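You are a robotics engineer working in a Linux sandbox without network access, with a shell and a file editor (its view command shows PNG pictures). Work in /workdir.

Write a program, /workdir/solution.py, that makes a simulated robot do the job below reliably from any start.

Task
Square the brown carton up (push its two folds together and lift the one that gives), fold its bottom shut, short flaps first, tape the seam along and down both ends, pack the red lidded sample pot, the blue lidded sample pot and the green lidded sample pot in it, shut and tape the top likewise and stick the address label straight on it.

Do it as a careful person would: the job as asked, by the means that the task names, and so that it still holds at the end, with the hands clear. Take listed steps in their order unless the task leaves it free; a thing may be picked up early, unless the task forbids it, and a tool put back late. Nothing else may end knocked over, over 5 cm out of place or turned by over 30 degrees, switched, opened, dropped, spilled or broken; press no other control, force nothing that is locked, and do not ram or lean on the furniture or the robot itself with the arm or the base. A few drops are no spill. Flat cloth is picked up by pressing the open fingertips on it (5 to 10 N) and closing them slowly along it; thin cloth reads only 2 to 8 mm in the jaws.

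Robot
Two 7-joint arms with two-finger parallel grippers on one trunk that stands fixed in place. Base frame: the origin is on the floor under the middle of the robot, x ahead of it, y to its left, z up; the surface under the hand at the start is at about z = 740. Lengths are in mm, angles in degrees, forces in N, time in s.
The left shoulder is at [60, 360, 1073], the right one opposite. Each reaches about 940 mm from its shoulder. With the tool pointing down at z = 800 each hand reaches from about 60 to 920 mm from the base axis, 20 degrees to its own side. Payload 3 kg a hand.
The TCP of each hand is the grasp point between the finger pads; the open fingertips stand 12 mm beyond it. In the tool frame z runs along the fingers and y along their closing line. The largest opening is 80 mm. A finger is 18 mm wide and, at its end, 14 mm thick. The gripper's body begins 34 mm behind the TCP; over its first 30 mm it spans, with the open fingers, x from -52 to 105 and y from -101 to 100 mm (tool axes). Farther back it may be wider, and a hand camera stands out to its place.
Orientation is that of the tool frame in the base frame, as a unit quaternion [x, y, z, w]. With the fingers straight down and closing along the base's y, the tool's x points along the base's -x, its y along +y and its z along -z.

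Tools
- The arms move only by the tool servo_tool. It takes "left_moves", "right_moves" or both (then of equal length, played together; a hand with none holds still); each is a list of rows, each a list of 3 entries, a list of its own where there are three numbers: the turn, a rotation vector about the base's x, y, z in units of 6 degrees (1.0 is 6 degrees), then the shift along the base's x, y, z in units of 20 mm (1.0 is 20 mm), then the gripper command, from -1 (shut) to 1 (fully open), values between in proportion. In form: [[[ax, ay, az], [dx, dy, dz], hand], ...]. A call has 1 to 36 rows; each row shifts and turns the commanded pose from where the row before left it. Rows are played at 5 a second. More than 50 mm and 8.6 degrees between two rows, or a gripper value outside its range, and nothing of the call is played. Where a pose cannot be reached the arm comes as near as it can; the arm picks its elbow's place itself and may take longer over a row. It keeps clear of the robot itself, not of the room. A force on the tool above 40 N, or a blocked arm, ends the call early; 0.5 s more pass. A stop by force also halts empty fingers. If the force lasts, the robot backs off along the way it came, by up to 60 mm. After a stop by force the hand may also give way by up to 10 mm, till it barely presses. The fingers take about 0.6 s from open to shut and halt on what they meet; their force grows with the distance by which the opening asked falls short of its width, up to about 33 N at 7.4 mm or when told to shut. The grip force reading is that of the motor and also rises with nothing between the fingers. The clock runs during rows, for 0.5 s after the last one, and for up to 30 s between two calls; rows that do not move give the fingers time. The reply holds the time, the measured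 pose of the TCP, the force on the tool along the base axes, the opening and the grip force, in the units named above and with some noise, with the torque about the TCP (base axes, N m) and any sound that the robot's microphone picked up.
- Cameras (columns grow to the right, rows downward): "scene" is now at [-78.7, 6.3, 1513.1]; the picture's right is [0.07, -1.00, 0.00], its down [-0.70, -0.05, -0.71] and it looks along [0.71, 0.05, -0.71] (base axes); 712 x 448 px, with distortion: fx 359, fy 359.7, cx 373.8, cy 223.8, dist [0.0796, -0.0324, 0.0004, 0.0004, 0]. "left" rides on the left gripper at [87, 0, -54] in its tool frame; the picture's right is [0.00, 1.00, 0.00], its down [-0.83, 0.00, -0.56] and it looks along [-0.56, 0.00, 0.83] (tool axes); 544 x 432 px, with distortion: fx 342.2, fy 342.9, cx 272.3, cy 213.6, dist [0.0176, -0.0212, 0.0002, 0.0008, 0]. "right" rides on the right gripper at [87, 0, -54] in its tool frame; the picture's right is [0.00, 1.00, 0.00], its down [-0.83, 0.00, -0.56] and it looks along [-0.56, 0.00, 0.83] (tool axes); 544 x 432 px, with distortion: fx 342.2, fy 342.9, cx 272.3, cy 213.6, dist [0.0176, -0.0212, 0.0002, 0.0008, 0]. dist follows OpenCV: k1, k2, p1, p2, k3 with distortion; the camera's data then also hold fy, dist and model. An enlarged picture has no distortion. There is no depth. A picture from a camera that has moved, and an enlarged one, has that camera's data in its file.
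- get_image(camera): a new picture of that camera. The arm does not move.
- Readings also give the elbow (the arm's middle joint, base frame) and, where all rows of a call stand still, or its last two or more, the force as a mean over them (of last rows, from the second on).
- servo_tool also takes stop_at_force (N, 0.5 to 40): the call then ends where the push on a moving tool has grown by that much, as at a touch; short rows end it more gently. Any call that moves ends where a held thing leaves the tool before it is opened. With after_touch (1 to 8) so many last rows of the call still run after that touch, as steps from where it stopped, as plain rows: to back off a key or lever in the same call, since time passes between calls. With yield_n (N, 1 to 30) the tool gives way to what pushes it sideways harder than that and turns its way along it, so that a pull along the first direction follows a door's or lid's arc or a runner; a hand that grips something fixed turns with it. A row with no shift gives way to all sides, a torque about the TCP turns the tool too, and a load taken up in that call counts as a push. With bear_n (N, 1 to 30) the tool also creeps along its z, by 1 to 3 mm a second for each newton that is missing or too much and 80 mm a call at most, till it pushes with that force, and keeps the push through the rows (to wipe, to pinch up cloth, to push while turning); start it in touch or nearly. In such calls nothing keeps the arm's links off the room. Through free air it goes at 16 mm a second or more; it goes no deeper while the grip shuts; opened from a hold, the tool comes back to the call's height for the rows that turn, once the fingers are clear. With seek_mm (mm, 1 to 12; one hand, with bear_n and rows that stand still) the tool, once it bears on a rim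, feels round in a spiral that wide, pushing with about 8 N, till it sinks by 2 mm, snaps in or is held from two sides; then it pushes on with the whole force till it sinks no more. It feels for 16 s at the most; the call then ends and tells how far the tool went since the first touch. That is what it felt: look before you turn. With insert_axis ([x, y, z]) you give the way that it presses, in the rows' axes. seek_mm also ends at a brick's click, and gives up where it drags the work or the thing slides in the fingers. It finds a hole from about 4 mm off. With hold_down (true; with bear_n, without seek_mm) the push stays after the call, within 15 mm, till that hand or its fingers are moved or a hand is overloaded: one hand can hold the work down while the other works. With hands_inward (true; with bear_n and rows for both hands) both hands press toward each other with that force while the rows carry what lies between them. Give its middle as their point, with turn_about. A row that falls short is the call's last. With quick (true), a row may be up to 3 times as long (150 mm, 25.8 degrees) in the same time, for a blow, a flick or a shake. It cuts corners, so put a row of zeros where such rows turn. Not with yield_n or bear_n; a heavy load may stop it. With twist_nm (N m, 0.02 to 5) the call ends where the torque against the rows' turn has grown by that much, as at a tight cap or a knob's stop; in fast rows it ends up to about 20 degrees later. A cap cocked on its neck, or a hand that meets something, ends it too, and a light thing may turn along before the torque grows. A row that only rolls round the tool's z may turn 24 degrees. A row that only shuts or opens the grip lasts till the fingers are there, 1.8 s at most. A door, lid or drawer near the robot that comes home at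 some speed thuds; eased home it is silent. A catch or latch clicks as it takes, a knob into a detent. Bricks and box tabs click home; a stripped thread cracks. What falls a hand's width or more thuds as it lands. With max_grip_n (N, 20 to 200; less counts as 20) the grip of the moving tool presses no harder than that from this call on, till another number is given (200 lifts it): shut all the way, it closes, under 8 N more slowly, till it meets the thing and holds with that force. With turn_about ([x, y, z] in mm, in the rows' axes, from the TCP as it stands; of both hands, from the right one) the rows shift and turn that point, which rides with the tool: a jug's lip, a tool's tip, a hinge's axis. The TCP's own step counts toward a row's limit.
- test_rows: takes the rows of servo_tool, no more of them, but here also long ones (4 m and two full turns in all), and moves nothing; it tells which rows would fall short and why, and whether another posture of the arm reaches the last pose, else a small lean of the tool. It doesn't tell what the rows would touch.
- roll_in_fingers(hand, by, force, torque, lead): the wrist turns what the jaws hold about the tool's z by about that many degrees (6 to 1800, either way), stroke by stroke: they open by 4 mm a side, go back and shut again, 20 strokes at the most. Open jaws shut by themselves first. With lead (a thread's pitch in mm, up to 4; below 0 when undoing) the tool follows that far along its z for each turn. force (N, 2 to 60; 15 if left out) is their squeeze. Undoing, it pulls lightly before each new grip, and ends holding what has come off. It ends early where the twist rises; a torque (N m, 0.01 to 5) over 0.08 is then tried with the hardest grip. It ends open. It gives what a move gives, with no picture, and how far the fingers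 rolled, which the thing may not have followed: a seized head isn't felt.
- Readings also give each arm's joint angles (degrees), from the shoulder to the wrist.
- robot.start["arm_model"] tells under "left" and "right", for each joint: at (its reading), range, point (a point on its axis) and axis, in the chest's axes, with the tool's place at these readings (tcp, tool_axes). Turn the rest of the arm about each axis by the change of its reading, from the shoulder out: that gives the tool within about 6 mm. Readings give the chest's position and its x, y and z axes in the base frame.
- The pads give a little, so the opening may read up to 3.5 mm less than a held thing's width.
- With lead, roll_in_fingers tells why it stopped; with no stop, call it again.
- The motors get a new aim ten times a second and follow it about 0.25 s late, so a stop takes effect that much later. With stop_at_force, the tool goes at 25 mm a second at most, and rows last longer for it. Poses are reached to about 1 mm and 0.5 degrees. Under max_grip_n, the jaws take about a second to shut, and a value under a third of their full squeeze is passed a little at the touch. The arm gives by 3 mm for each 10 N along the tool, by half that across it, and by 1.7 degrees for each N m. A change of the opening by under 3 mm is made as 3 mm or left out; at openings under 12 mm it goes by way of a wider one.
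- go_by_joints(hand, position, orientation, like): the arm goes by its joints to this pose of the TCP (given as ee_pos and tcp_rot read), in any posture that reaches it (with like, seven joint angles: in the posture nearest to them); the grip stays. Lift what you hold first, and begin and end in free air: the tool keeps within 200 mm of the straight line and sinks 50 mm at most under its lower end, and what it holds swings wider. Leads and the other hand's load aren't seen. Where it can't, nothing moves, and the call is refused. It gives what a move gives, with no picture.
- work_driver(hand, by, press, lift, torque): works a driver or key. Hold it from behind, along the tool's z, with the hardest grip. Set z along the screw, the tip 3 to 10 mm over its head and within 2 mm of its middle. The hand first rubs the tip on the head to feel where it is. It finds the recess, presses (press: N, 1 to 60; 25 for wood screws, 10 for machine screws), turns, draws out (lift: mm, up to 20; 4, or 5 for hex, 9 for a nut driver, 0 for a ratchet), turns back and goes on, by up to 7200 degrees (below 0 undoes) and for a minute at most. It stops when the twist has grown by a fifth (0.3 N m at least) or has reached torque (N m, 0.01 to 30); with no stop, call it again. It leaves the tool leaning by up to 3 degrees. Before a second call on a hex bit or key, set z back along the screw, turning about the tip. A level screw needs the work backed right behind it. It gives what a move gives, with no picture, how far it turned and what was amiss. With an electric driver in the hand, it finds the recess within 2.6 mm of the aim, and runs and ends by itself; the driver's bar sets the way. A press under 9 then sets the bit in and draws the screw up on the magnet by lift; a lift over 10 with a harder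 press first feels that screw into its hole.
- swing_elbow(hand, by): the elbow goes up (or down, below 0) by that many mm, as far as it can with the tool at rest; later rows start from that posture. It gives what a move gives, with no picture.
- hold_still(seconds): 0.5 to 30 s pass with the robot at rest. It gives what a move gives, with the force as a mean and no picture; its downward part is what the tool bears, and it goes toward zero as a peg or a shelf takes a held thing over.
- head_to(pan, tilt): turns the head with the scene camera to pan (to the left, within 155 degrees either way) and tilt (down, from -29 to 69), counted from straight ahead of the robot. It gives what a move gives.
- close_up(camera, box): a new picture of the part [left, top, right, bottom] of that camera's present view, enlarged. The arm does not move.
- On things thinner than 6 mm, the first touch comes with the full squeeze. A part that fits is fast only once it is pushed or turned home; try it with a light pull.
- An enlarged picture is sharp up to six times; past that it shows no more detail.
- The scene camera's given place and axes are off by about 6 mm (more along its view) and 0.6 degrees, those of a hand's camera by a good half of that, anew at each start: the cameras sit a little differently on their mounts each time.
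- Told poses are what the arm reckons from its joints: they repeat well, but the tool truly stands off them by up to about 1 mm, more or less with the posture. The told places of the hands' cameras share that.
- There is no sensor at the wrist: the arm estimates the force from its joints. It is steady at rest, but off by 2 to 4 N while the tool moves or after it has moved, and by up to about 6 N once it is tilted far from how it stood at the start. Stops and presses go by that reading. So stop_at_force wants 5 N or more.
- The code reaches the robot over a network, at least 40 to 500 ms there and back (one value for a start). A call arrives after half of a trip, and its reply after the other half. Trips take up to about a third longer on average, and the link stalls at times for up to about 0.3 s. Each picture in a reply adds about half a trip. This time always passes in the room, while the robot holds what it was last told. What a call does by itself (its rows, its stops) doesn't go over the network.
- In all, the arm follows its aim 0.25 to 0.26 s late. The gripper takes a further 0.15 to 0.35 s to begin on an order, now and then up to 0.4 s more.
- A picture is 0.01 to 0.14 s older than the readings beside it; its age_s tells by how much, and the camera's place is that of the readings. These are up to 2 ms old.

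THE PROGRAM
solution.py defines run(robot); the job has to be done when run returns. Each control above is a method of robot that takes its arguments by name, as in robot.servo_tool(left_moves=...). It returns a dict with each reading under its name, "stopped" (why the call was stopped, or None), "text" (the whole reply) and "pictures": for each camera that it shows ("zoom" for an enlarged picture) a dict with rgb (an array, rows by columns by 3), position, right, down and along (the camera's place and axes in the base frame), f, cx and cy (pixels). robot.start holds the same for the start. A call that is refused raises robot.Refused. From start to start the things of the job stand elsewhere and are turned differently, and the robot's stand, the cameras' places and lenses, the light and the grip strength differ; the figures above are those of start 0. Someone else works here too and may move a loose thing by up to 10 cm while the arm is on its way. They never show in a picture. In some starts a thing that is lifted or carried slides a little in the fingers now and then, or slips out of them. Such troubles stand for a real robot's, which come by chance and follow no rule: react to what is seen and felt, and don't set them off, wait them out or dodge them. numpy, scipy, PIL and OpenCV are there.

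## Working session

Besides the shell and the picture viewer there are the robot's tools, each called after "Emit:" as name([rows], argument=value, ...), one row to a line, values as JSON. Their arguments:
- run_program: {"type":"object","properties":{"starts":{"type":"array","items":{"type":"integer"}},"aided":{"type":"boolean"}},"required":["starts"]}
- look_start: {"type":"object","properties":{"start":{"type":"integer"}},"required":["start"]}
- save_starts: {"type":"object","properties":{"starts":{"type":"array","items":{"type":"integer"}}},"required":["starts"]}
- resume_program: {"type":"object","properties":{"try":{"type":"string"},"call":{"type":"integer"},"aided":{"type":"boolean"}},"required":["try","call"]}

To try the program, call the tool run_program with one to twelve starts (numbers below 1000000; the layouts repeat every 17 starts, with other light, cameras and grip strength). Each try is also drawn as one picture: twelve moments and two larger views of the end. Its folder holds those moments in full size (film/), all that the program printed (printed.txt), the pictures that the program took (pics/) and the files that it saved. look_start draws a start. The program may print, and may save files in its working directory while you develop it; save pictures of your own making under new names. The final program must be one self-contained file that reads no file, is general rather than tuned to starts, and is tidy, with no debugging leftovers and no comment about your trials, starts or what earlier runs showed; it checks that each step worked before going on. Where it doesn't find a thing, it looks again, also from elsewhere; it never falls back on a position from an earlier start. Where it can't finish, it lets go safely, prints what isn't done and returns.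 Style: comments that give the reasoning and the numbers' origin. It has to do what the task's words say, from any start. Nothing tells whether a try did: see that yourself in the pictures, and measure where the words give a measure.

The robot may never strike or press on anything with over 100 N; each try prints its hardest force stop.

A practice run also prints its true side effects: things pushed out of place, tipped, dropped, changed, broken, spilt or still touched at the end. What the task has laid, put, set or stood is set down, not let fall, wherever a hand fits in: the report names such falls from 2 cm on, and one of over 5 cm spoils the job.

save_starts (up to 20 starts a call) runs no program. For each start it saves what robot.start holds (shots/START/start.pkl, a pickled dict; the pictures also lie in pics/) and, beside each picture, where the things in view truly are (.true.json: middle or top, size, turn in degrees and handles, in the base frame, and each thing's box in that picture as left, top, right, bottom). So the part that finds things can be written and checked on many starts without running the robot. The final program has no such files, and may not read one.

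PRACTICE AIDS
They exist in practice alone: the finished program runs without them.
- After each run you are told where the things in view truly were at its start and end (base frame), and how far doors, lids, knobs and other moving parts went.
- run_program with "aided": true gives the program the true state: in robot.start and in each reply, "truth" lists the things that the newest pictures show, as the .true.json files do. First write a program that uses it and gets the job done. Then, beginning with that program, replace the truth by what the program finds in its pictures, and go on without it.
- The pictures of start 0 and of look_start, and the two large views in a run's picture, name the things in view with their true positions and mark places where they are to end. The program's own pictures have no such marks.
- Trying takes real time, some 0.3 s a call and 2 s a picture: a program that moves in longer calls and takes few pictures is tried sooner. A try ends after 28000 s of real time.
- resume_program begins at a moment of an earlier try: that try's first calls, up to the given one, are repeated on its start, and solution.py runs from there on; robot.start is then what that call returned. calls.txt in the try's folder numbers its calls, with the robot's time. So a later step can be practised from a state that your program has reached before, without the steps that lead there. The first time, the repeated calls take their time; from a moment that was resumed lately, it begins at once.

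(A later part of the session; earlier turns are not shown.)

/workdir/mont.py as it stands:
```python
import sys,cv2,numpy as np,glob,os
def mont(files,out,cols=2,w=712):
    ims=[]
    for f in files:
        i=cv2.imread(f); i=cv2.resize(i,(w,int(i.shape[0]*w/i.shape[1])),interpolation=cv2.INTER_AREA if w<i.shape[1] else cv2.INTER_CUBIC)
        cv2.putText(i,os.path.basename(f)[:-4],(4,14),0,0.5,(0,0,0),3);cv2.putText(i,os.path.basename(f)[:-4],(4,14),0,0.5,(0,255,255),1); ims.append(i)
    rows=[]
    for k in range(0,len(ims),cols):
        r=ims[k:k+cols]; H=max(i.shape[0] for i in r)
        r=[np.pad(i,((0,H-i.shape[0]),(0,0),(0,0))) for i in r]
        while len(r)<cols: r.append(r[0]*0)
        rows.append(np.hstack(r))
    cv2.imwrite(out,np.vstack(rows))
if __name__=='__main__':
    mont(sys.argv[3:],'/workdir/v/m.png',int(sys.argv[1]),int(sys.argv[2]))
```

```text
truly, at the start (base frame, mm): brown carton middle [703.0, 80.0, 742.0], turned -97.0 degrees; red lidded sample pot middle [573.0, -248.0, 769.0], turned -90.0 degrees; brown carton inside top [654.0, 86.0, 813.0], turned -97.0 degrees; blue lidded sample pot middle [653.0, -249.0, 769.0], turned -90.0 degrees; green lidded sample pot middle [733.0, -249.0, 769.0], turned -90.0 degrees; address label middle [633.0, 302.0, 823.0], turned -87.0 degrees; label feeder middle [666.0, 304.0, 785.0], turned -87.0 degrees; label board middle [650.0, 303.0, 744.0], turned -87.0 degrees; brown carton left bottom flap middle [620.0, 121.0, 748.0], turned to 0.0 degrees (shut 90.0, open 0.0); brown carton front bottom flap middle [612.0, 92.0, 742.0], turned to 0.0 degrees (shut 90.0, open 0.0); brown carton left wall middle [707.0, 110.0, 748.0], turned to 2.0 degrees (shut 90.0, open 0.0); red tape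 gun middle [691.0, -373.0, 777.0], turned 0.0 degrees; sample board middle [698.0, -334.0, 744.0], turned -90.0 degrees; brown carton right bottom flap middle [594.0, -78.0, 744.0], turned to -0.0 degrees (shut 90.0, open 0.0); brown carton back bottom flap middle [594.0, -47.0, 751.0], turned to 0.0 degrees (shut 90.0, open 0.0); brown carton left top flap middle [794.0, 99.0, 748.0], turned to 0.0 degrees (shut 90.0, open 0.0)
truly, at the end (base frame, mm): brown carton middle [662.0, -97.0, 797.0], turned 179.0 degrees; address label middle [660.0, 8.0, 855.0], turned -91.0 degrees; label feeder middle [666.0, 304.0, 785.0], turned -87.0 degrees; red tape gun middle [685.0, -369.0, 777.0], turned -1.0 degrees; label board middle [650.0, 303.0, 744.0], turned -87.0 degrees; sample board middle [698.0, -334.0, 744.0], turned -90.0 degrees; brown carton front top flap middle [663.0, -61.0, 853.0], turned to 90.2 degrees (shut 90.0, open 0.0); brown carton right top flap middle [594.0, -23.0, 849.0], turned to 90.0 degrees (shut 90.0, open 0.0); brown carton left top flap middle [726.0, -28.0, 849.0], turned to 90.0 degrees (shut 90.0, open 0.0); brown carton right wall middle [558.0, -24.0, 797.0], turned to 87.3 degrees (shut 90.0, open 0.0); brown carton back top flap middle [657.0, 11.0, 853.0], turned to 90.3 degrees (shut 90.0, open 0.0); brown carton back wall middle [658.0, 47.0, 797.0], turned to 92.7 degrees (shut 90.0, open 0.0)
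truly, parts that move: brown carton left bottom flap turns from 90 (shut) to 0 (open) degrees: 0 at the start, 0 to 172 on the way, 89.7 at the end; brown carton front bottom flap turns from 90 (shut) to 0 (open) degrees: 0 at the start, -0.2 to 90.4 on the way, 90 at the end; brown carton left wall turns from 90 (shut) to 0 (open) degrees: 2 at the start, 2 to 135 on the way, 87.3 at the end; brown carton right bottom flap turns from 90 (shut) to 0 (open) degrees: -0 at the start, -0 to 172 on the way, 89.7 at the end; brown carton back bottom flap turns from 90 (shut) to 0 (open) degrees: 0 at the start, 0 to 90.4 on the way, 90 at the end; brown carton left top flap turns from 90 (shut) to 0 (open) degrees: 0 at the start, -106.8 to 132.1 on the way, 90 at the end; brown carton right wall turns from 90 (shut) to 0 (open) degrees: 2 at the start, 2 to 135 on the way, 87.3 at the end; brown carton back wall turns from 90 (shut) to 0 (open) degrees: 178 at the start, 45 to 178 on the way, 92.7 at the end
The tape lies within 0 mm of the seam.
The tape lies within 1 mm of the seam.
The label lies 0 degrees off the line of the carton.
Done.

start 90: the program ran to its end; ended at 883 s after 389 calls; force stops 0; side effects: none; picture: runs/134_start90/film.png
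truly, at the start (base frame, mm): brown carton middle [716.0, 56.0, 742.0], turned -89.0 degrees; red lidded sample pot middle [574.0, -235.0, 770.0], turned -88.0 degrees; brown carton inside top [667.0, 55.0, 813.0], turned -89.0 degrees; blue lidded sample pot middle [653.0, -232.0, 770.0], turned -88.0 degrees; green lidded sample pot middle [733.0, -229.0, 770.0], turned -88.0 degrees; address label middle [649.0, 270.0, 823.0], turned -73.0 degrees; label feeder middle [681.0, 279.0, 785.0], turned -73.0 degrees; label board middle [665.0, 275.0, 744.0], turned -73.0 degrees; red tape gun middle [696.0, -355.0, 777.0], turned 2.0 degrees; brown carton left bottom flap middle [629.0, 84.0, 748.0], turned to 0.0 degrees (shut 90.0, open 0.0); sample board middle [702.0, -315.0, 744.0], turned -88.0 degrees; brown carton left wall middle [716.0, 86.0, 748.0], turned to 2.0 degrees (shut 90.0, open 0.0); brown carton front bottom flap middle [625.0, 54.0, 742.0], turned to 0.0 degrees (shut 90.0, open 0.0); brown carton right bottom flap middle [631.0, -116.0, 744.0], turned to -0.0 degrees (shut 90.0, open 0.0); brown carton left top flap middle [804.0, 87.0, 748.0], turned to 0.0 degrees (shut 90.0, open 0.0); brown carton back bottom flap middle [627.0, -86.0, 751.0], turned to 0.0 degrees (shut 90.0, open 0.0)
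truly, at the end (base frame, mm): brown carton middle [660.0, -85.0, 797.0], turned 178.0 degrees; address label middle [658.0, 16.0, 855.0], turned -92.0 degrees; label feeder middle [679.0, 279.0, 785.0], turned -74.0 degrees; red tape gun middle [693.0, -352.0, 777.0], turned 2.0 degrees; sample board middle [702.0, -316.0, 744.0], turned -88.0 degrees; label board middle [664.0, 275.0, 744.0], turned -73.0 degrees; brown carton front top flap middle [661.0, -50.0, 853.0], turned to 90.2 degrees (shut 90.0, open 0.0); brown carton right top flap middle [593.0, -9.0, 849.0], turned to 90.0 degrees (shut 90.0, open 0.0); brown carton left top flap middle [725.0, -17.0, 849.0], turned to 90.0 degrees (shut 90.0, open 0.0); brown carton right wall middle [558.0, -10.0, 797.0], turned to 87.2 degrees (shut 90.0, open 0.0); brown carton back top flap middle [657.0, 23.0, 853.0], turned to 90.3 degrees (shut 90.0, open 0.0); brown carton back wall middle [659.0, 58.0, 797.0], turned to 92.8 degrees (shut 90.0, open 0.0)
truly, parts that move: brown carton left bottom flap turns from 90 (shut) to 0 (open) degrees: 0 at the start, 0 to 172 on the way, 89.7 at the end; brown carton left wall turns from 90 (shut) to 0 (open) degrees: 2 at the start, 2 to 135 on the way, 87.2 at the end; brown carton front bottom flap turns from 90 (shut) to 0 (open) degrees: 0 at the start, -0.2 to 90.4 on the way, 90 at the end; brown carton right bottom flap turns from 90 (shut) to 0 (open) degrees: -0 at the start, -0 to 172 on the way, 89.7 at the end; brown carton left top flap turns from 90 (shut) to 0 (open) degrees: 0 at the start, -108.3 to 136.8 on the way, 90 at the end; brown carton back bottom flap turns from 90 (shut) to 0 (open) degrees: 0 at the start, 0 to 90.4 on the way, 90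 at the end; brown carton right wall turns from 90 (shut) to 0 (open) degrees: 2 at the start, 2 to 135 on the way, 87.2 at the end; brown carton back wall turns from 90 (shut) to 0 (open) degrees: 178 at the start, 45 to 178 on the way, 92.8 at the end
The tape lies within 1 mm of the seam.
The tape lies within 1 mm of the seam.
The label lies 0 degrees off the line of the carton.
Done.

start 91: the program ran to its end; ended at 816 s after 369 calls; force stops 0; side effects: none; picture: runs/134_start91/film.png
truly, at the start (base frame, mm): brown carton middle [690.0, 52.0, 742.0], turned -93.0 degrees; red lidded sample pot middle [574.0, -245.0, 770.0], turned -87.0 degrees; brown carton inside top [641.0, 54.0, 813.0], turned -93.0 degrees; blue lidded sample pot middle [654.0, -240.0, 770.0], turned -87.0 degrees; green lidded sample pot middle [734.0, -236.0, 770.0], turned -87.0 degrees; address label middle [723.0, 316.0, 823.0], turned -128.0 degrees; label feeder middle [749.0, 296.0, 785.0], turned -128.0 degrees; brown carton left bottom flap middle [605.0, 86.0, 748.0], turned to 0.0 degrees (shut 90.0, open 0.0); label board middle [737.0, 306.0, 744.0], turned -128.0 degrees; brown carton front bottom flap middle [599.0, 56.0, 742.0], turned to 0.0 degrees (shut 90.0, open 0.0); brown carton left wall middle [692.0, 82.0, 748.0], turned to 2.0 degrees (shut 90.0, open 0.0); red tape gun middle [699.0, -362.0, 777.0], turned 3.0 degrees; brown carton right bottom flap middle [595.0, -114.0, 744.0], turned to -0.0 degrees (shut 90.0, open 0.0); brown carton left top flap middle [779.0, 78.0, 748.0], turned to 0.0 degrees (shut 90.0, open 0.0); sample board middle [704.0, -322.0, 744.0], turned -87.0 degrees; brown carton back bottom flap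 middle [593.0, -83.0, 751.0], turned to 0.0 degrees (shut 90.0, open 0.0)
truly, at the end (base frame, mm): brown carton middle [661.0, -96.0, 797.0], turned 179.0 degrees; address label middle [656.0, 7.0, 855.0], turned -91.0 degrees; red tape gun middle [697.0, -357.0, 777.0], turned 3.0 degrees; label feeder middle [751.0, 295.0, 785.0], turned -128.0 degrees; sample board middle [705.0, -322.0, 744.0], turned -87.0 degrees; brown carton front top flap middle [662.0, -60.0, 853.0], turned to 90.2 degrees (shut 90.0, open 0.0); brown carton right top flap middle [593.0, -22.0, 849.0], turned to 89.9 degrees (shut 90.0, open 0.0); label board middle [738.0, 305.0, 744.0], turned -128.0 degrees; brown carton left top flap middle [725.0, -26.0, 849.0], turned to 89.9 degrees (shut 90.0, open 0.0); brown carton right wall middle [557.0, -23.0, 797.0], turned to 87.2 degrees (shut 90.0, open 0.0); brown carton back top flap middle [656.0, 12.0, 853.0], turned to 90.2 degrees (shut 90.0, open 0.0); brown carton back wall middle [657.0, 48.0, 797.0], turned to 92.8 degrees (shut 90.0, open 0.0)
truly, parts that move: brown carton left bottom flap turns from 90 (shut) to 0 (open) degrees: 0 at the start, 0 to 172 on the way, 89.7 at the end; brown carton front bottom flap turns from 90 (shut) to 0 (open) degrees: 0 at the start, -0.2 to 90.3 on the way, 90 at the end; brown carton left wall turns from 90 (shut) to 0 (open) degrees: 2 at the start, 2 to 135 on the way, 87.2 at the end; brown carton right bottom flap turns from 90 (shut) to 0 (open) degrees: -0 at the start, -0 to 172 on the way, 89.7 at the end; brown carton left top flap turns from 90 (shut) to 0 (open) degrees: 0 at the start, -107.3 to 134.6 on the way, 89.9 at the end; brown carton back bottom flap turns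 from 90 (shut) to 0 (open) degrees: 0 at the start, 0 to 90.4 on the way, 90 at the end; brown carton right wall turns from 90 (shut) to 0 (open) degrees: 2 at the start, 2 to 135 on the way, 87.2 at the end; brown carton back wall turns from 90 (shut) to 0 (open) degrees: 178 at the start, 45 to 178 on the way, 92.8 at the end
The tape lies within 0 mm of the seam.
The tape lies within 0 mm of the seam.
The label lies 0 degrees off the line of the carton.
Done.

start 92: the program ran to its end; ended at 862 s after 374 calls; force stops 0; side effects: none; picture: runs/134_start92/film.png
truly, at the start (base frame, mm): brown carton middle [726.0, 122.0, 742.0], turned -110.0 degrees; red lidded sample pot middle [592.0, -167.0, 770.0], turned -96.0 degrees; brown carton inside top [680.0, 138.0, 813.0], turned -110.0 degrees; blue lidded sample pot middle [672.0, -175.0, 770.0], turned -96.0 degrees; green lidded sample pot middle [751.0, -182.0, 770.0], turned -96.0 degrees; address label middle [698.0, 365.0, 823.0], turned -72.0 degrees; red tape gun middle [698.0, -302.0, 777.0], turned -5.0 degrees; sample board middle [708.0, -263.0, 744.0], turned -96.0 degrees; label feeder middle [729.0, 375.0, 785.0], turned -72.0 degrees; brown carton left bottom flap middle [654.0, 180.0, 748.0], turned to 0.0 degrees (shut 90.0, open 0.0); brown carton front bottom flap middle [640.0, 152.0, 742.0], turned to 0.0 degrees (shut 90.0, open 0.0); label board middle [714.0, 370.0, 744.0], turned -72.0 degrees; brown carton right wall middle [669.0, -39.0, 744.0], turned to 2.0 degrees (shut 90.0, open 0.0); brown carton left wall middle [736.0, 150.0, 748.0], turned to 2.0 degrees (shut 90.0, open 0.0); brown carton right top flap middle [752.0, -68.0, 744.0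], turned to -0.0 degrees (shut 90.0, open 0.0); brown carton back wall middle [680.0, -10.0, 751.0], turned to 178.0 degrees (shut 90.0, open 0.0)
truly, at the end (base frame, mm): brown carton middle [647.0, -12.0, 797.0], turned 169.0 degrees; address label middle [661.0, 87.0, 855.0], turned -101.0 degrees; label feeder middle [729.0, 375.0, 785.0], turned -72.0 degrees; red tape gun middle [695.0, -304.0, 777.0], turned -7.0 degrees; label board middle [714.0, 370.0, 744.0], turned -72.0 degrees; sample board middle [708.0, -264.0, 744.0], turned -96.0 degrees; brown carton back top flap middle [661.0, 95.0, 853.0], turned to 90.3 degrees (shut 90.0, open 0.0); brown carton right top flap middle [592.0, 73.0, 849.0], turned to 89.9 degrees (shut 90.0, open 0.0); brown carton back wall middle [667.0, 131.0, 797.0], turned to 92.8 degrees (shut 90.0, open 0.0); brown carton right wall middle [557.0, 79.0, 797.0], turned to 87.2 degrees (shut 90.0, open 0.0); brown carton front top flap middle [654.0, 23.0, 853.0], turned to 90.2 degrees (shut 90.0, open 0.0); brown carton left top flap middle [722.0, 45.0, 849.0], turned to 89.9 degrees (shut 90.0, open 0.0)
truly, parts that move: brown carton left bottom flap turns from 90 (shut) to 0 (open) degrees: 0 at the start, 0 to 172 on the way, 89.7 at the end; brown carton front bottom flap turns from 90 (shut) to 0 (open) degrees: 0 at the start, -0.1 to 90.4 on the way, 90 at the end; brown carton right wall turns from 90 (shut) to 0 (open) degrees: 2 at the start, 2 to 135 on the way, 87.2 at the end; brown carton left wall turns from 90 (shut) to 0 (open) degrees: 2 at the start, 2 to 135 on the way, 87.2 at the end; brown carton right top flap turns from 90 (shut) to 0 (open) degrees: -0 at the start, -107.4 to 135.2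 on the way, 89.9 at the end; brown carton back wall turns from 90 (shut) to 0 (open) degrees: 178 at the start, 45 to 178 on the way, 92.8 at the end; brown carton right bottom flap turns from 90 (shut) to 0 (open) degrees: -0 at the start, -0 to 172 on the way, 89.7 at the end; brown carton back bottom flap turns from 90 (shut) to 0 (open) degrees: 0 at the start, 0 to 90.4 on the way, 90 at the end
The tape lies within 0 mm of the seam.
The tape lies within 0 mm of the seam.
The label lies 0 degrees off the line of the carton.
Done.

start 93: the program ran to its end; ended at 841 s after 381 calls; force stops 0; side effects: none; picture: runs/134_start93/film.png
truly, at the start (base frame, mm): brown carton middle [674.0, 63.0, 742.0], turned -93.0 degrees; red lidded sample pot middle [583.0, -229.0, 770.0], turned -91.0 degrees; brown carton inside top [625.0, 65.0, 813.0], turned -93.0 degrees; blue lidded sample pot middle [663.0, -230.0, 770.0], turned -91.0 degrees; green lidded sample pot middle [743.0, -231.0, 770.0], turned -91.0 degrees; address label middle [691.0, 291.0, 823.0], turned -55.0 degrees; brown carton left bottom flap middle [588.0, 97.0, 748.0], turned to 0.0 degrees (shut 90.0, open 0.0); brown carton front bottom flap middle [583.0, 67.0, 742.0], turned to 0.0 degrees (shut 90.0, open 0.0); brown carton left wall middle [676.0, 93.0, 748.0], turned to 2.0 degrees (shut 90.0, open 0.0); label feeder middle [718.0, 310.0, 785.0], turned -55.0 degrees; label board middle [705.0, 300.0, 744.0], turned -55.0 degrees; brown carton left top flap middle [763.0, 89.0, 748.0], turned to 0.0 degrees (shut 90.0, open 0.0); brown carton right bottom flap middle [579.0, -103.0, 744.0], turned to -0.0 degrees (shut 90.0, open 0.0); brown carton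 back bottom flap middle [577.0, -73.0, 751.0], turned to 0.0 degrees (shut 90.0, open 0.0); red tape gun middle [700.0, -355.0, 777.0], turned -1.0 degrees; brown carton front top flap middle [766.0, 59.0, 742.0], turned to 0.0 degrees (shut 90.0, open 0.0)
truly, at the end (base frame, mm): brown carton middle [656.0, -78.0, 797.0], turned 177.0 degrees; address label middle [653.0, 26.0, 855.0], turned -94.0 degrees; label feeder middle [718.0, 310.0, 785.0], turned -55.0 degrees; red tape gun middle [700.0, -358.0, 777.0], turned -1.0 degrees; sample board middle [707.0, -316.0, 744.0], turned -91.0 degrees; label board middle [705.0, 301.0, 744.0], turned -55.0 degrees; brown carton front top flap middle [658.0, -42.0, 853.0], turned to 90.2 degrees (shut 90.0, open 0.0); brown carton right top flap middle [591.0, -1.0, 849.0], turned to 89.9 degrees (shut 90.0, open 0.0); brown carton left top flap middle [723.0, -11.0, 849.0], turned to 89.9 degrees (shut 90.0, open 0.0); brown carton back top flap middle [656.0, 30.0, 853.0], turned to 90.2 degrees (shut 90.0, open 0.0); brown carton back wall middle [658.0, 66.0, 797.0], turned to 92.8 degrees (shut 90.0, open 0.0); brown carton right wall middle [555.0, 0.0, 797.0], turned to 87.2 degrees (shut 90.0, open 0.0)
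truly, parts that move: brown carton left bottom flap turns from 90 (shut) to 0 (open) degrees: 0 at the start, 0 to 172 on the way, 89.7 at the end; brown carton front bottom flap turns from 90 (shut) to 0 (open) degrees: 0 at the start, -0.3 to 90.3 on the way, 90 at the end; brown carton left wall turns from 90 (shut) to 0 (open) degrees: 2 at the start, 2 to 135 on the way, 87.2 at the end; brown carton left top flap turns from 90 (shut) to 0 (open) degrees: 0 at the start, -108.6 to 135.7 on the way, 89.9 at the end; brown carton right bottom flap turns from 90 (shut) to 0 (open) degrees: -0 at the start, -0 to 172 on the way, 89.7 at the end; brown carton back bottom flap turns from 90 (shut) to 0 (open) degrees: 0 at the start, 0 to 90.4 on the way, 90 at the end; brown carton front top flap turns from 90 (shut) to 0 (open) degrees: 0 at the start, -123 to 90.3 on the way, 90.2 at the end; brown carton right wall turns from 90 (shut) to 0 (open) degrees: 2 at the start, 2 to 135 on the way, 87.2 at the end
The tape lies within 1 mm of the seam.
The tape lies within 0 mm of the seam.
The label lies 0 degrees off the line of the carton.
Done.

start 94: the program ran to its end; ended at 1037 s after 388 calls; force stops 0; side effects: none; picture: runs/134_start94/film.png
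truly, at the start (base frame, mm): brown carton middle [698.0, 63.0, 742.0], turned -86.0 degrees; red lidded sample pot middle [574.0, -222.0, 770.0], turned -86.0 degrees; brown carton inside top [648.0, 60.0, 813.0], turned -86.0 degrees; blue lidded sample pot middle [653.0, -217.0, 770.0], turned -86.0 degrees; green lidded sample pot middle [733.0, -212.0, 770.0], turned -86.0 degrees; address label middle [684.0, 302.0, 823.0], turned -88.0 degrees; brown carton right bottom flap middle [621.0, -112.0, 744.0], turned to -0.0 degrees (shut 90.0, open 0.0); brown carton back bottom flap middle [615.0, -82.0, 751.0], turned to 0.0 degrees (shut 90.0, open 0.0); label feeder middle [717.0, 303.0, 785.0], turned -88.0 degrees; red tape gun middle [700.0, -339.0, 777.0], turned 4.0 degrees; sample board middle [704.0, -299.0, 744.0], turned -86.0 degrees; brown carton left bottom flap middle [608.0, 88.0, 748.0], turned to 0.0 degrees (shut 90.0, open 0.0); brown carton back wall middle [706.0, -76.0, 751.0], turned to 178.0 degrees (shut 90.0, open 0.0); label board middle [701.0, 303.0, 744.0], turned -88.0 degrees; brown carton front bottom flap middle [606.0, 58.0, 742.0], turned to 0.0 degrees (shut 90.0, open 0.0); brown carton left wall middle [696.0, 93.0, 748.0], turned to 2.0 degrees (shut 90.0, open 0.0)
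truly, at the end (base frame, mm): brown carton middle [656.0, -68.0, 797.0], turned 175.0 degrees; address label middle [658.0, 33.0, 855.0], turned -95.0 degrees; red tape gun middle [688.0, -338.0, 777.0], turned 5.0 degrees; label feeder middle [719.0, 303.0, 785.0], turned -88.0 degrees; sample board middle [704.0, -301.0, 744.0], turned -87.0 degrees; label board middle [703.0, 302.0, 744.0], turned -88.0 degrees; brown carton front top flap middle [659.0, -33.0, 853.0], turned to 90.2 degrees (shut 90.0, open 0.0); brown carton right top flap middle [593.0, 10.0, 849.0], turned to 89.9 degrees (shut 90.0, open 0.0); brown carton back top flap middle [658.0, 40.0, 853.0], turned to 90.3 degrees (shut 90.0, open 0.0); brown carton back wall middle [661.0, 75.0, 797.0], turned to 92.8 degrees (shut 90.0, open 0.0); brown carton left top flap middle [725.0, -4.0, 849.0], turned to 89.9 degrees (shut 90.0, open 0.0); brown carton right wall middle [557.0, 12.0, 797.0], turned to 87.2 degrees (shut 90.0, open 0.0)
truly, parts that move: brown carton right bottom flap turns from 90 (shut) to 0 (open) degrees: -0 at the start, -0 to 172 on the way, 89.7 at the end; brown carton back bottom flap turns from 90 (shut) to 0 (open) degrees: 0 at the start, 0 to 90.4 on the way, 90 at the end; brown carton left bottom flap turns from 90 (shut) to 0 (open) degrees: 0 at the start, 0 to 172 on the way, 89.7 at the end; brown carton back wall turns from 90 (shut) to 0 (open) degrees: 178 at the start, 45 to 178 on the way, 92.8 at the end; brown carton front bottom flap turns from 90 (shut) to 0 (open) degrees: 0 at the start, -0.1 to 90.4 on the way, 90 at the end; brown carton left wall turns from 90 (shut) to 0 (open) degrees: 2 at the start, 2 to 135 on the way, 87.2 at the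 end; brown carton right wall turns from 90 (shut) to 0 (open) degrees: 2 at the start, 2 to 135 on the way, 87.2 at the end; brown carton left top flap turns from 90 (shut) to 0 (open) degrees: 0 at the start, -107.3 to 134.8 on the way, 89.9 at the end
The tape lies within 1 mm of the seam.
Trying again: the green pot is not in the hand.
The tape lies within 0 mm of the seam.
The label lies 0 degrees off the line of the carton.
Done.
```

```bash
cd /workdir; sed -n '165,216p' runs/134_start87/calls.txt | cut -c1-170; ls runs/134_start87/pics | tail -32 | tr '\n' ' '; ls runs/134_start87/film
```

```text
165 382.1 s close_up
166 386.4 s servo_tool
167 386.6 s get_image
168 387.0 s close_up
169 389.9 s servo_tool
170 390.2 s get_image
171 390.7 s close_up
172 398.0 s servo_tool
173 400.6 s servo_tool
174 400.9 s get_image
175 401.3 s get_image
176 401.7 s close_up
177 419.1 s servo_tool
178 420.4 s servo_tool
179 423.0 s servo_tool
180 424.0 s servo_tool
181 425.9 s servo_tool
182 428.1 s servo_tool
183 428.4 s get_image
184 428.8 s close_up
185 431.2 s servo_tool
186 431.4 s get_image
187 438.7 s servo_tool
188 440.1 s servo_tool
189 444.1 s servo_tool
190 446.8 s servo_tool
191 448.2 s servo_tool
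192 450.3 s servo_tool
193 450.6 s get_image
194 451.1 s close_up
195 453.4 s servo_tool
196 453.7 s get_image
197 462.8 s servo_tool
198 464.8 s servo_tool
199 465.1 s get_image
200 468.4 s servo_tool
201 469.5 s servo_tool
202 469.8 s get_image
203 470.2 s close_up
204 473.5 s servo_tool
205 473.7 s get_image
206 474.2 s close_up
207 478.5 s servo_tool
208 478.7 s get_image
209 479.2 s close_up
210 482.1 s servo_tool
211 482.4 s get_image
212 482.9 s close_up
213 489.5 s servo_tool
210_zoom.json 210_zoom.png 218_left.json 218_left.png 219_zoom.json 219_zoom.png 221_left.json 221_left.png 229_right.json 229_right.png 230_zoom.json 230_zoom.png 232_right.json 232_right.png 235_right.json 235_right.png 239_right.json 239_right.png 240_zoom.json 240_zoom.png 242_right.json 242_right.png 243_zoom.json 243_zoom.png 245_right.json 245_right.png 246_zoom.json 246_zoom.png 248_right.json 248_right.png 249_zoom.json 249_zoom.png 00_0s.png
01_32s.png
02_54s.png
03_80s.png
04_103s.png
05_132s.png
06_159s.png
07_209s.png
08_249s.png
09_326s.png
10_390s.png
11_490s.png
```

View /workdir/runs/134_start87/film.png

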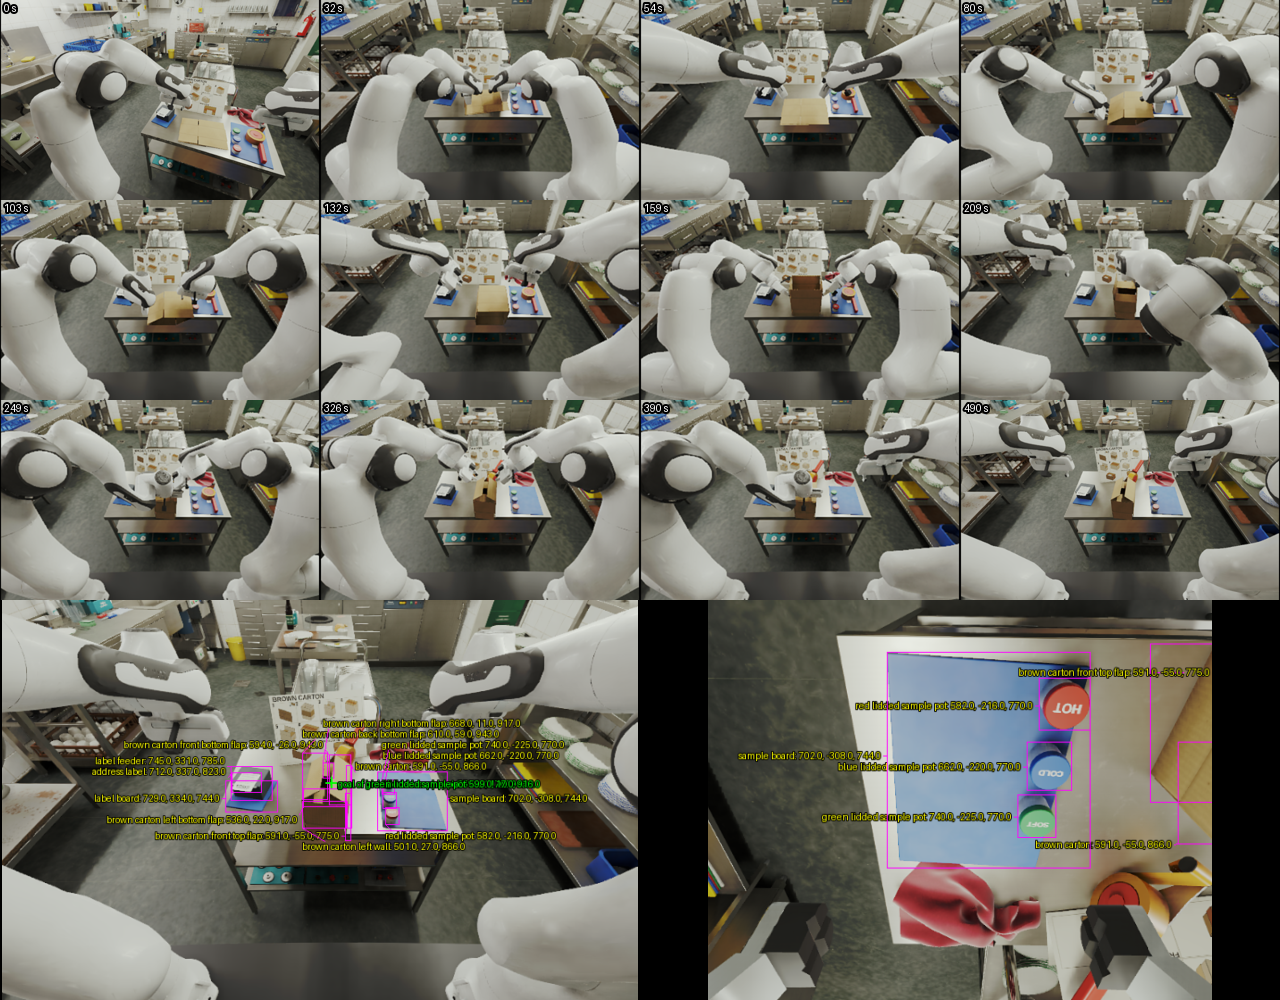

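```bash
cd /workdir; sed -n '95,150p' runs/134_start87/calls.txt | cut -c1-170 | tr '\n' ';'; ls runs/134_start87/pics/*.png | sed 's/.*\///' | tr '\n' ' '; cat runs/134_start87/printed.txt; sed -n '95,135p' runs/125_start74/calls.txt | tr '\n' ';'; cat runs/125_start74/printed.txt
```

```text
95 222.3 s servo_tool;96 223.7 s servo_tool;97 228.5 s servo_tool;98 229.5 s servo_tool;99 231.4 s servo_tool;100 233.4 s servo_tool;101 233.6 s get_image;102 234.1 s close_up;103 236.4 s servo_tool;104 236.6 s get_image;105 243.7 s servo_tool;106 245.2 s servo_tool;107 249.1 s servo_tool;108 251.1 s servo_tool;109 252.5 s servo_tool;110 254.7 s servo_tool;111 254.9 s get_image;112 255.3 s close_up;113 257.8 s servo_tool;114 258.1 s get_image;115 266.9 s servo_tool;116 268.9 s servo_tool;117 269.1 s get_image;118 271.1 s servo_tool;119 271.3 s get_image;120 273.9 s servo_tool;121 275.7 s servo_tool;122 279.1 s servo_tool;123 282.2 s servo_tool;124 286.1 s servo_tool;125 286.4 s close_up;126 290.4 s servo_tool;127 291.4 s servo_tool;128 294.1 s servo_tool;129 296.9 s servo_tool;130 302.5 s servo_tool;131 304.8 s go_by_joints;132 307.2 s servo_tool;133 307.5 s get_image;134 308.0 s get_image;135 308.4 s close_up;136 325.8 s servo_tool;137 327.0 s servo_tool;138 329.6 s servo_tool;139 330.6 s servo_tool;140 332.5 s servo_tool;141 334.7 s servo_tool;142 334.9 s get_image;143 335.3 s close_up;144 337.7 s servo_tool;145 338.0 s get_image;146 345.5 s servo_tool;147 346.9 s servo_tool;148 350.8 s servo_tool;149 353.0 s servo_tool;150 355.1 s servo_tool;000_left.png 000_right.png 000_scene.png 003_left.png 004_right.png 005_scene.png 006_zoom.png 009_left.png 010_right.png 012_left.png 013_right.png 016_left.png 017_right.png 018_zoom.png 022_left.png 023_right.png 024_zoom.png 030_left.png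 031_right.png 032_zoom.png 052_left.png 053_right.png 054_zoom.png 077_left.png 078_right.png 079_zoom.png 091_left.png 092_right.png 093_zoom.png 102_left.png 103_right.png 104_zoom.png 115_left.png 116_right.png 117_zoom.png 126_left.png 127_zoom.png 130_left.png 138_right.png 139_zoom.png 141_right.png 145_right.png 147_right.png 154_zoom.png 163_left.png 164_right.png 165_zoom.png 173_left.png 174_zoom.png 176_left.png 184_right.png 185_zoom.png 187_right.png 191_right.png 194_right.png 195_zoom.png 197_right.png 198_zoom.png 200_right.png 201_zoom.png 204_right.png 205_zoom.png 208_left.png 209_right.png 210_zoom.png 218_left.png 219_zoom.png 221_left.png 229_right.png 230_zoom.png 232_right.png 235_right.png 239_right.png 240_zoom.png 242_right.png 243_zoom.png 245_right.png 246_zoom.png 248_right.png 249_zoom.png Trying again: stopped in row 6 (right hand): the held thing left the tool; the commanded pose is now the measured one.
Trying again: the tape gun is not to be seen.
Stopped, as the tape gun is not to be seen. Not done: shut and tape the bottom; put the tape gun by; turn the carton over; open the top flaps; pack the pots; fold the short top flaps; shut and tape the top; lay the label on; press the label down; push the carton back from the edge; leave the tape gun in its place.
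95 213.4 s servo_tool;96 214.6 s servo_tool;97 219.2 s servo_tool;98 219.9 s servo_tool;99 221.7 s servo_tool;100 223.7 s servo_tool;101 223.8 s get_image;102 223.9 s close_up;103 226.0 s servo_tool;104 226.1 s get_image;105 233.7 s servo_tool;106 234.9 s servo_tool;107 238.7 s servo_tool;108 240.5 s servo_tool;109 241.6 s servo_tool;110 243.6 s servo_tool;111 243.7 s get_image;112 243.9 s close_up;113 246.1 s servo_tool;114 246.2 s get_image;115 255.6 s servo_tool;116 257.4 s servo_tool;117 257.4 s get_image;118 259.1 s servo_tool;119 259.2 s get_image;120 261.5 s servo_tool;121 263.2 s servo_tool;122 266.4 s servo_tool;123 269.2 s servo_tool;124 272.9 s servo_tool;125 273.0 s close_up;126 277.4 s servo_tool;127 278.2 s servo_tool;128 280.4 s servo_tool;129 283.7 s servo_tool;130 289.1 s servo_tool;131 290.8 s go_by_joints;132 293.1 s servo_tool;133 293.2 s get_image;134 293.3 s get_image;135 293.5 s close_up;Trying again: stopped in row 6 (right hand): the held thing left the tool; the commanded pose is now the measured one.
Trying again: the tape gun is not to be seen.
Stopped, as the tape gun is not to be seen. Not done: shut and tape the bottom; turn the carton over; open the top flaps; pack the pots; fold the short top flaps; shut and tape the top; lay the label on; press the label down; push the carton back from the edge.
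```

```bash
cd /workdir; grep -r "held thing left" runs/*/printed.txt runs/*/log.txt | cut -c1-330; echo; grep -c "not in the hand" runs/*/printed.txt | grep -v ":0" ; grep -h "not in the hand" runs/*/printed.txt | sort | uniq -c
```

```text
runs/028_start2/printed.txt:   STOP in row 4 (right hand): the held thing left the tool; the commanded 
runs/057_start2/printed.txt:FAILED 8 (Failed('stopped in row 5 (right hand): the held thing left the tool; the commanded pose is now the measured one'), [608, 169])
runs/063_start2/printed.txt:! STOP 212 ('pick', 878) stopped in row 5 (right hand): the held thing left the tool; the commanded pose is now the measured one
runs/063_start8/printed.txt:! STOP 298 ('pick', 878) stopped in row 9 (right hand): the held thing left the tool; the commanded pose is now the measured one
runs/064_start8/printed.txt:! STOP 291 ('pick', 878) stopped in row 8 (right hand): the held thing left the tool; the commanded pose is now the measured one
runs/068_start11/printed.txt:! STOP 222 ('pick', 878) stopped in row 5 (right hand): the held thing left the tool; the commanded pose is now the measured one
runs/095_start17/printed.txt:! STOP 192 ('pick', 915) stopped in row 4 (right hand): the held thing left the tool; the comma [560.1, 380.3, 1079.6] [-0.2, -1.8, 0.4] [0.08, -0.2, 0.11] [17.4, -8.9, -19.0, 127.0, -3.3, 61.4, -0.1] [95.1, 377.2, 1396.8] [581.8, -243.0, 863.9] [-0.3, -1.7, -0.4] [0.22, 0.1, -0.16] [17.2, 19.6, -0.3
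runs/097_start18/printed.txt:! STOP 119 ('pick', 915) stopped in row 9 (right hand): the held thing left the tool; the comma [537.9, 11.0, 941.4] [1.1, -0.5, 6.4] [0.16, -0.07, 0.1] [14.5, 12.9, 20.6, 129.5, -61.7, 21.6, 84.8] [194.0, 294.9, 1364.1] [660.5, -364.5, 944.5] [0.8, -1.6, -0.1] [0.15, 0.03, -0.02] [0.7, 17.5, -1.1, 1
runs/100_start18/printed.txt:! STOP 141 ('inspect_gun', 1427) stopped in row 12 (right hand): the held thing left the tool; the comm [605.4, 55.9, 938.8] [-2.3, -2.5, 3.7] [0.4, -0.18, 0.34] [36.0, 20.9, -16.0, 116.8, 70.6, 51.4, -121.2] [225.1, 267.9, 1340.1] [772.6, -129.4, 1131.0] [-2.0, 0.5, -2.2] [-0.08, -0.13, 0.1] [-8.3, 
runs/100_start18/printed.txt:Trying again: stopped in row 12 (right hand): the held thing left the tool; the commanded pose is now the measured one.
runs/100_start25/printed.txt:! STOP 287 ('pick', 924) stopped in row 11 (right hand): the held thing left the tool; the comm [534.5, -6.3, 872.0] [0.1, 4.1, 9.6] [-0.38, 0.02, 0.11] [0.5, 27.5, 37.5, 124.0, -83.5, 30.1, 102.1] [264.0, 307.9, 1322.9] [667.6, -376.8, 833.8] [2.1, 1.9, -0.4] [-0.39, 0.04, 0.14] [-8.5, 30.3, 6.9, 11
runs/100_start26/printed.txt:! STOP 222 ('pick', 924) stopped in row 5 (right hand): the held thing left the tool; the comma [560.0, 379.2, 1080.0] [0.0, -0.9, -0.3] [0.21, 0.06, -0.19] [26.0, -9.4, -27.1, 126.7, -4.7, 61.9, 1.1] [95.2, 385.0, 1396.9] [730.9, -214.2, 818.3] [0.7, -1.0, -0.6] [0.06, 0.04, -0.25] [14.7, 46.0, 1.6,
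runs/118_start30/printed.txt:! STOP 126 ('lay_strip', 1468) stopped in row 1 (right hand): the held thing left the tool; the comma [541.5, -19.0, 941.4] [-0.2, -0.3, 9.8] [0.17, 0.19, -0.02] [11.9, 16.8, 27.4, 124.3, -61.6, 28.5, 88.7] [209.8, 289.0, 1354.0] [782.6, -16.6, 1053.3] [2.0, -0.5, -0.8] [-0.02, -0.02, 0.21] [-0.1, 49
runs/118_start30/printed.txt:Trying again: stopped in row 1 (right hand): the held thing left the tool; the commanded pose is now the measured one.
runs/125_start74/printed.txt:Trying again: stopped in row 6 (right hand): the held thing left the tool; the commanded pose is now the measured one.
runs/125_start79/printed.txt:Trying again: stopped in row 4 (right hand): the held thing left the tool; the commanded pose is now the measured one.
runs/134_start87/printed.txt:Trying again: stopped in row 6 (right hand): the held thing left the tool; the commanded pose is now the measured one.
runs/057_start2/log.txt:   STOP 116 stopped in row 5 (right hand): the held thing left the tool; the commanded pose is now the measured one
runs/057_start2/log.txt:FAILED 8 (Failed('stopped in row 5 (right hand): the held thing left the tool; the commanded pose is now the measured one'), [608, 169])
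runs/063_start2/log.txt:! STOP 212 ('pick', 878) stopped in row 5 (right hand): the held thing left the tool; the commanded pose is now the measured one
runs/063_start8/log.txt:! STOP 298 ('pick', 878) stopped in row 9 (right hand): the held thing left the tool; the commanded pose is now the measured one
runs/064_start8/log.txt:! STOP 291 ('pick', 878) stopped in row 8 (right hand): the held thing left the tool; the commanded pose is now the measured one
runs/068_start11/log.txt:! STOP 222 ('pick', 878) stopped in row 5 (right hand): the held thing left the tool; the commanded pose is now the measured one
runs/095_start17/log.txt:! STOP 192 ('pick', 915) stopped in row 4 (right hand): the held thing left the tool; the comma [560.1, 380.3, 1079.6] [-0.2, -1.8, 0.4] [0.08, -0.2, 0.11] [17.4, -8.9, -19.0, 127.0, -3.3, 61.4, -0.1] [95.1, 377.2, 1396.8] [581.8, -243.0, 863.9] [-0.3, -1.7, -0.4] [0.22, 0.1, -0.16] [17.2, 19.6, -0.3, 12
runs/097_start18/log.txt:! STOP 119 ('pick', 915) stopped in row 9 (right hand): the held thing left the tool; the comma [537.9, 11.0, 941.4] [1.1, -0.5, 6.4] [0.16, -0.07, 0.1] [14.5, 12.9, 20.6, 129.5, -61.7, 21.6, 84.8] [194.0, 294.9, 1364.1] [660.5, -364.5, 944.5] [0.8, -1.6, -0.1] [0.15, 0.03, -0.02] [0.7, 17.5, -1.1, 114.9
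runs/100_start18/log.txt:! STOP 141 ('inspect_gun', 1427) stopped in row 12 (right hand): the held thing left the tool; the comm [605.4, 55.9, 938.8] [-2.3, -2.5, 3.7] [0.4, -0.18, 0.34] [36.0, 20.9, -16.0, 116.8, 70.6, 51.4, -121.2] [225.1, 267.9, 1340.1] [772.6, -129.4, 1131.0] [-2.0, 0.5, -2.2] [-0.08, -0.13, 0.1] [-8.3, 36.4
runs/100_start18/log.txt:Trying again: stopped in row 12 (right hand): the held thing left the tool; the commanded pose is now the measured one.
runs/100_start25/log.txt:! STOP 287 ('pick', 924) stopped in row 11 (right hand): the held thing left the tool; the comm [534.5, -6.3, 872.0] [0.1, 4.1, 9.6] [-0.38, 0.02, 0.11] [0.5, 27.5, 37.5, 124.0, -83.5, 30.1, 102.1] [264.0, 307.9, 1322.9] [667.6, -376.8, 833.8] [2.1, 1.9, -0.4] [-0.39, 0.04, 0.14] [-8.5, 30.3, 6.9, 114.3,
runs/100_start26/log.txt:! STOP 222 ('pick', 924) stopped in row 5 (right hand): the held thing left the tool; the comma [560.0, 379.2, 1080.0] [0.0, -0.9, -0.3] [0.21, 0.06, -0.19] [26.0, -9.4, -27.1, 126.7, -4.7, 61.9, 1.1] [95.2, 385.0, 1396.9] [730.9, -214.2, 818.3] [0.7, -1.0, -0.6] [0.06, 0.04, -0.25] [14.7, 46.0, 1.6, 87.
runs/118_start30/log.txt:! STOP 126 ('lay_strip', 1468) stopped in row 1 (right hand): the held thing left the tool; the comma [541.5, -19.0, 941.4] [-0.2, -0.3, 9.8] [0.17, 0.19, -0.02] [11.9, 16.8, 27.4, 124.3, -61.6, 28.5, 88.7] [209.8, 289.0, 1354.0] [782.6, -16.6, 1053.3] [2.0, -0.5, -0.8] [-0.02, -0.02, 0.21] [-0.1, 49.3, 
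runs/118_start30/log.txt:Trying again: stopped in row 1 (right hand): the held thing left the tool; the commanded pose is now the measured one.

runs/063_start2/printed.txt:1
runs/063_start8/printed.txt:1
runs/064_start8/printed.txt:1
runs/068_start11/printed.txt:1
runs/095_start17/printed.txt:1
runs/097_start18/printed.txt:1
runs/100_start25/printed.txt:1
runs/100_start26/printed.txt:1
runs/120_start45/printed.txt:1
runs/121_start50/printed.txt:1
runs/122_start61/printed.txt:1
runs/123_start73/printed.txt:1
runs/125_start79/printed.txt:1
runs/134_start85/printed.txt:1
runs/134_start94/printed.txt:1
      3 Trying again: the blue pot is not in the hand.
      4 Trying again: the green pot is not in the hand.
      3 Trying again: the red pot is not in the hand.
      5 Trying again: the tape gun is not in the hand.
```

```bash
cd /workdir; cat runs/126_start74/log.txt | cut -c1-250 | tail -40; echo ------; cat runs/127_start74/log.txt | cut -c1-250 | tail -40; head -3 runs/126_start74/calls.txt; tail -3 runs/126_start74/calls.txt
```

```text
------
1 1.1 s head_to
2 3.1 s servo_tool
3 3.2 s get_image
130 279.3 s servo_tool
131 280.1 s servo_tool
132 280.2 s close_upcat: runs/126_start74/log.txt: No such file or directory
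cat: runs/127_start74/log.txt: No such file or directory
```

```bash
cd /workdir; ls runs/118_start30/pics/*.png | tail -12 | tr '\n' ' '; ls runs/125_start74/pics/*.png | tail -6| tr '\n' ' '; grep -n "STOP 126" -A12 runs/118_start30/log.txt | cut -c1-500; python3 - <<'E'
from mont import mont
import glob
a=sorted(glob.glob('runs/134_start87/pics/*.png')); b=sorted(glob.glob('runs/125_start74/pics/*.png')); c=sorted(glob.glob('runs/118_start30/pics/*.png'))
P='runs/134_start87/pics/'
mont([P+'154_zoom.png',P+'163_left.png',P+'164_right.png',P+'165_zoom.png',P+'204_right.png',P+'205_zoom.png'],'v/m.png',3,520)
E
```

```text
runs/118_start30/pics/221_right.png runs/118_start30/pics/222_zoom.png runs/118_start30/pics/224_right.png runs/118_start30/pics/229_right.png runs/118_start30/pics/232_right.png runs/118_start30/pics/233_zoom.png runs/118_start30/pics/235_right.png runs/118_start30/pics/236_zoom.png runs/118_start30/pics/238_right.png runs/118_start30/pics/239_zoom.png runs/118_start30/pics/242_scene.png runs/118_start30/pics/243_zoom.png runs/125_start74/pics/236_right.png runs/125_start74/pics/237_zoom.png runs/125_start74/pics/239_right.png runs/125_start74/pics/240_zoom.png runs/125_start74/pics/242_right.png runs/125_start74/pics/243_zoom.png 33:! STOP 126 ('lay_strip', 1468) stopped in row 1 (right hand): the held thing left the tool; the comma [541.5, -19.0, 941.4] [-0.2, -0.3, 9.8] [0.17, 0.19, -0.02] [11.9, 16.8, 27.4, 124.3, -61.6, 28.5, 88.7] [209.8, 289.0, 1354.0] [782.6, -16.6, 1053.3] [2.0, -0.5, -0.8] [-0.02, -0.02, 0.21] [-0.1, 49.3, 19.0, 72.3, 82.5, 71.9, 64.7] [351.0, -334.0, 1220.1]
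34-Trying again: stopped in row 1 (right hand): the held thing left the tool; the commanded pose is now the measured one.
35-   look attempt flaps [610.3 -16. -0.4 87. 90. 91.9 52.8 53.5] err [-0.5 0.3 0.2 -0.4 -0.7 0.5 -0.4 0.3] q 0.39
36-   look hold_seam flaps [610. -16.6 -0.4 87.2 90. 90. 52.3 90. ] err [-1. 0.4 0.2 -0.2 -0.7 -1.4 -0.9 -0.4] q 0.45
37-   look hold_seam flaps [609.8 -18.9 0.2 87.2 90. 90. 90. 90. ] err [-0.9 -0.4 0.5 -0.3 -0.7 -1.4 -0.4 -0.4] q 0.43
38-! not found approach tape gun [ 583.8 -431.7 -6.5] q 0.03 best 0.10
39-! not found seek tape gun [ 573.6 -229.4 -18.3] q 0.13 best 0.23
40-! not found seek tape gun [ 749.2 -437.1 5.8] q 0.09 best 0.28
41-! not found seek tape gun [ 751. -253.3 -34.7] q 0.06 best 0.26
42-Trying again: the tape gun is not to be seen.
43-   look attempt flaps [610.1 -10.5 -1. 87. 90. 91.9 53.1 53.3] err [-0.4 0.5 0.2 -0.5 -0.7 0.6 -0.1 0.1] q 0.41
44-   look hold_seam flaps [609.8 -11.2 -1.2 87.4 90. 90. 52.1 90. ] err [-0.7 0.2 0.1 -0.3 -0.7 -1.3 -1.1 -0.4] q 0.42
45-   look hold_seam flaps [609.3 -13.6 -0.3 87. 90. 90. 90. 90. ] err [-1.2 -0.6 0.8 -0.6 -0.7 -1.3 -0.4 -0.4] q 0.45
```

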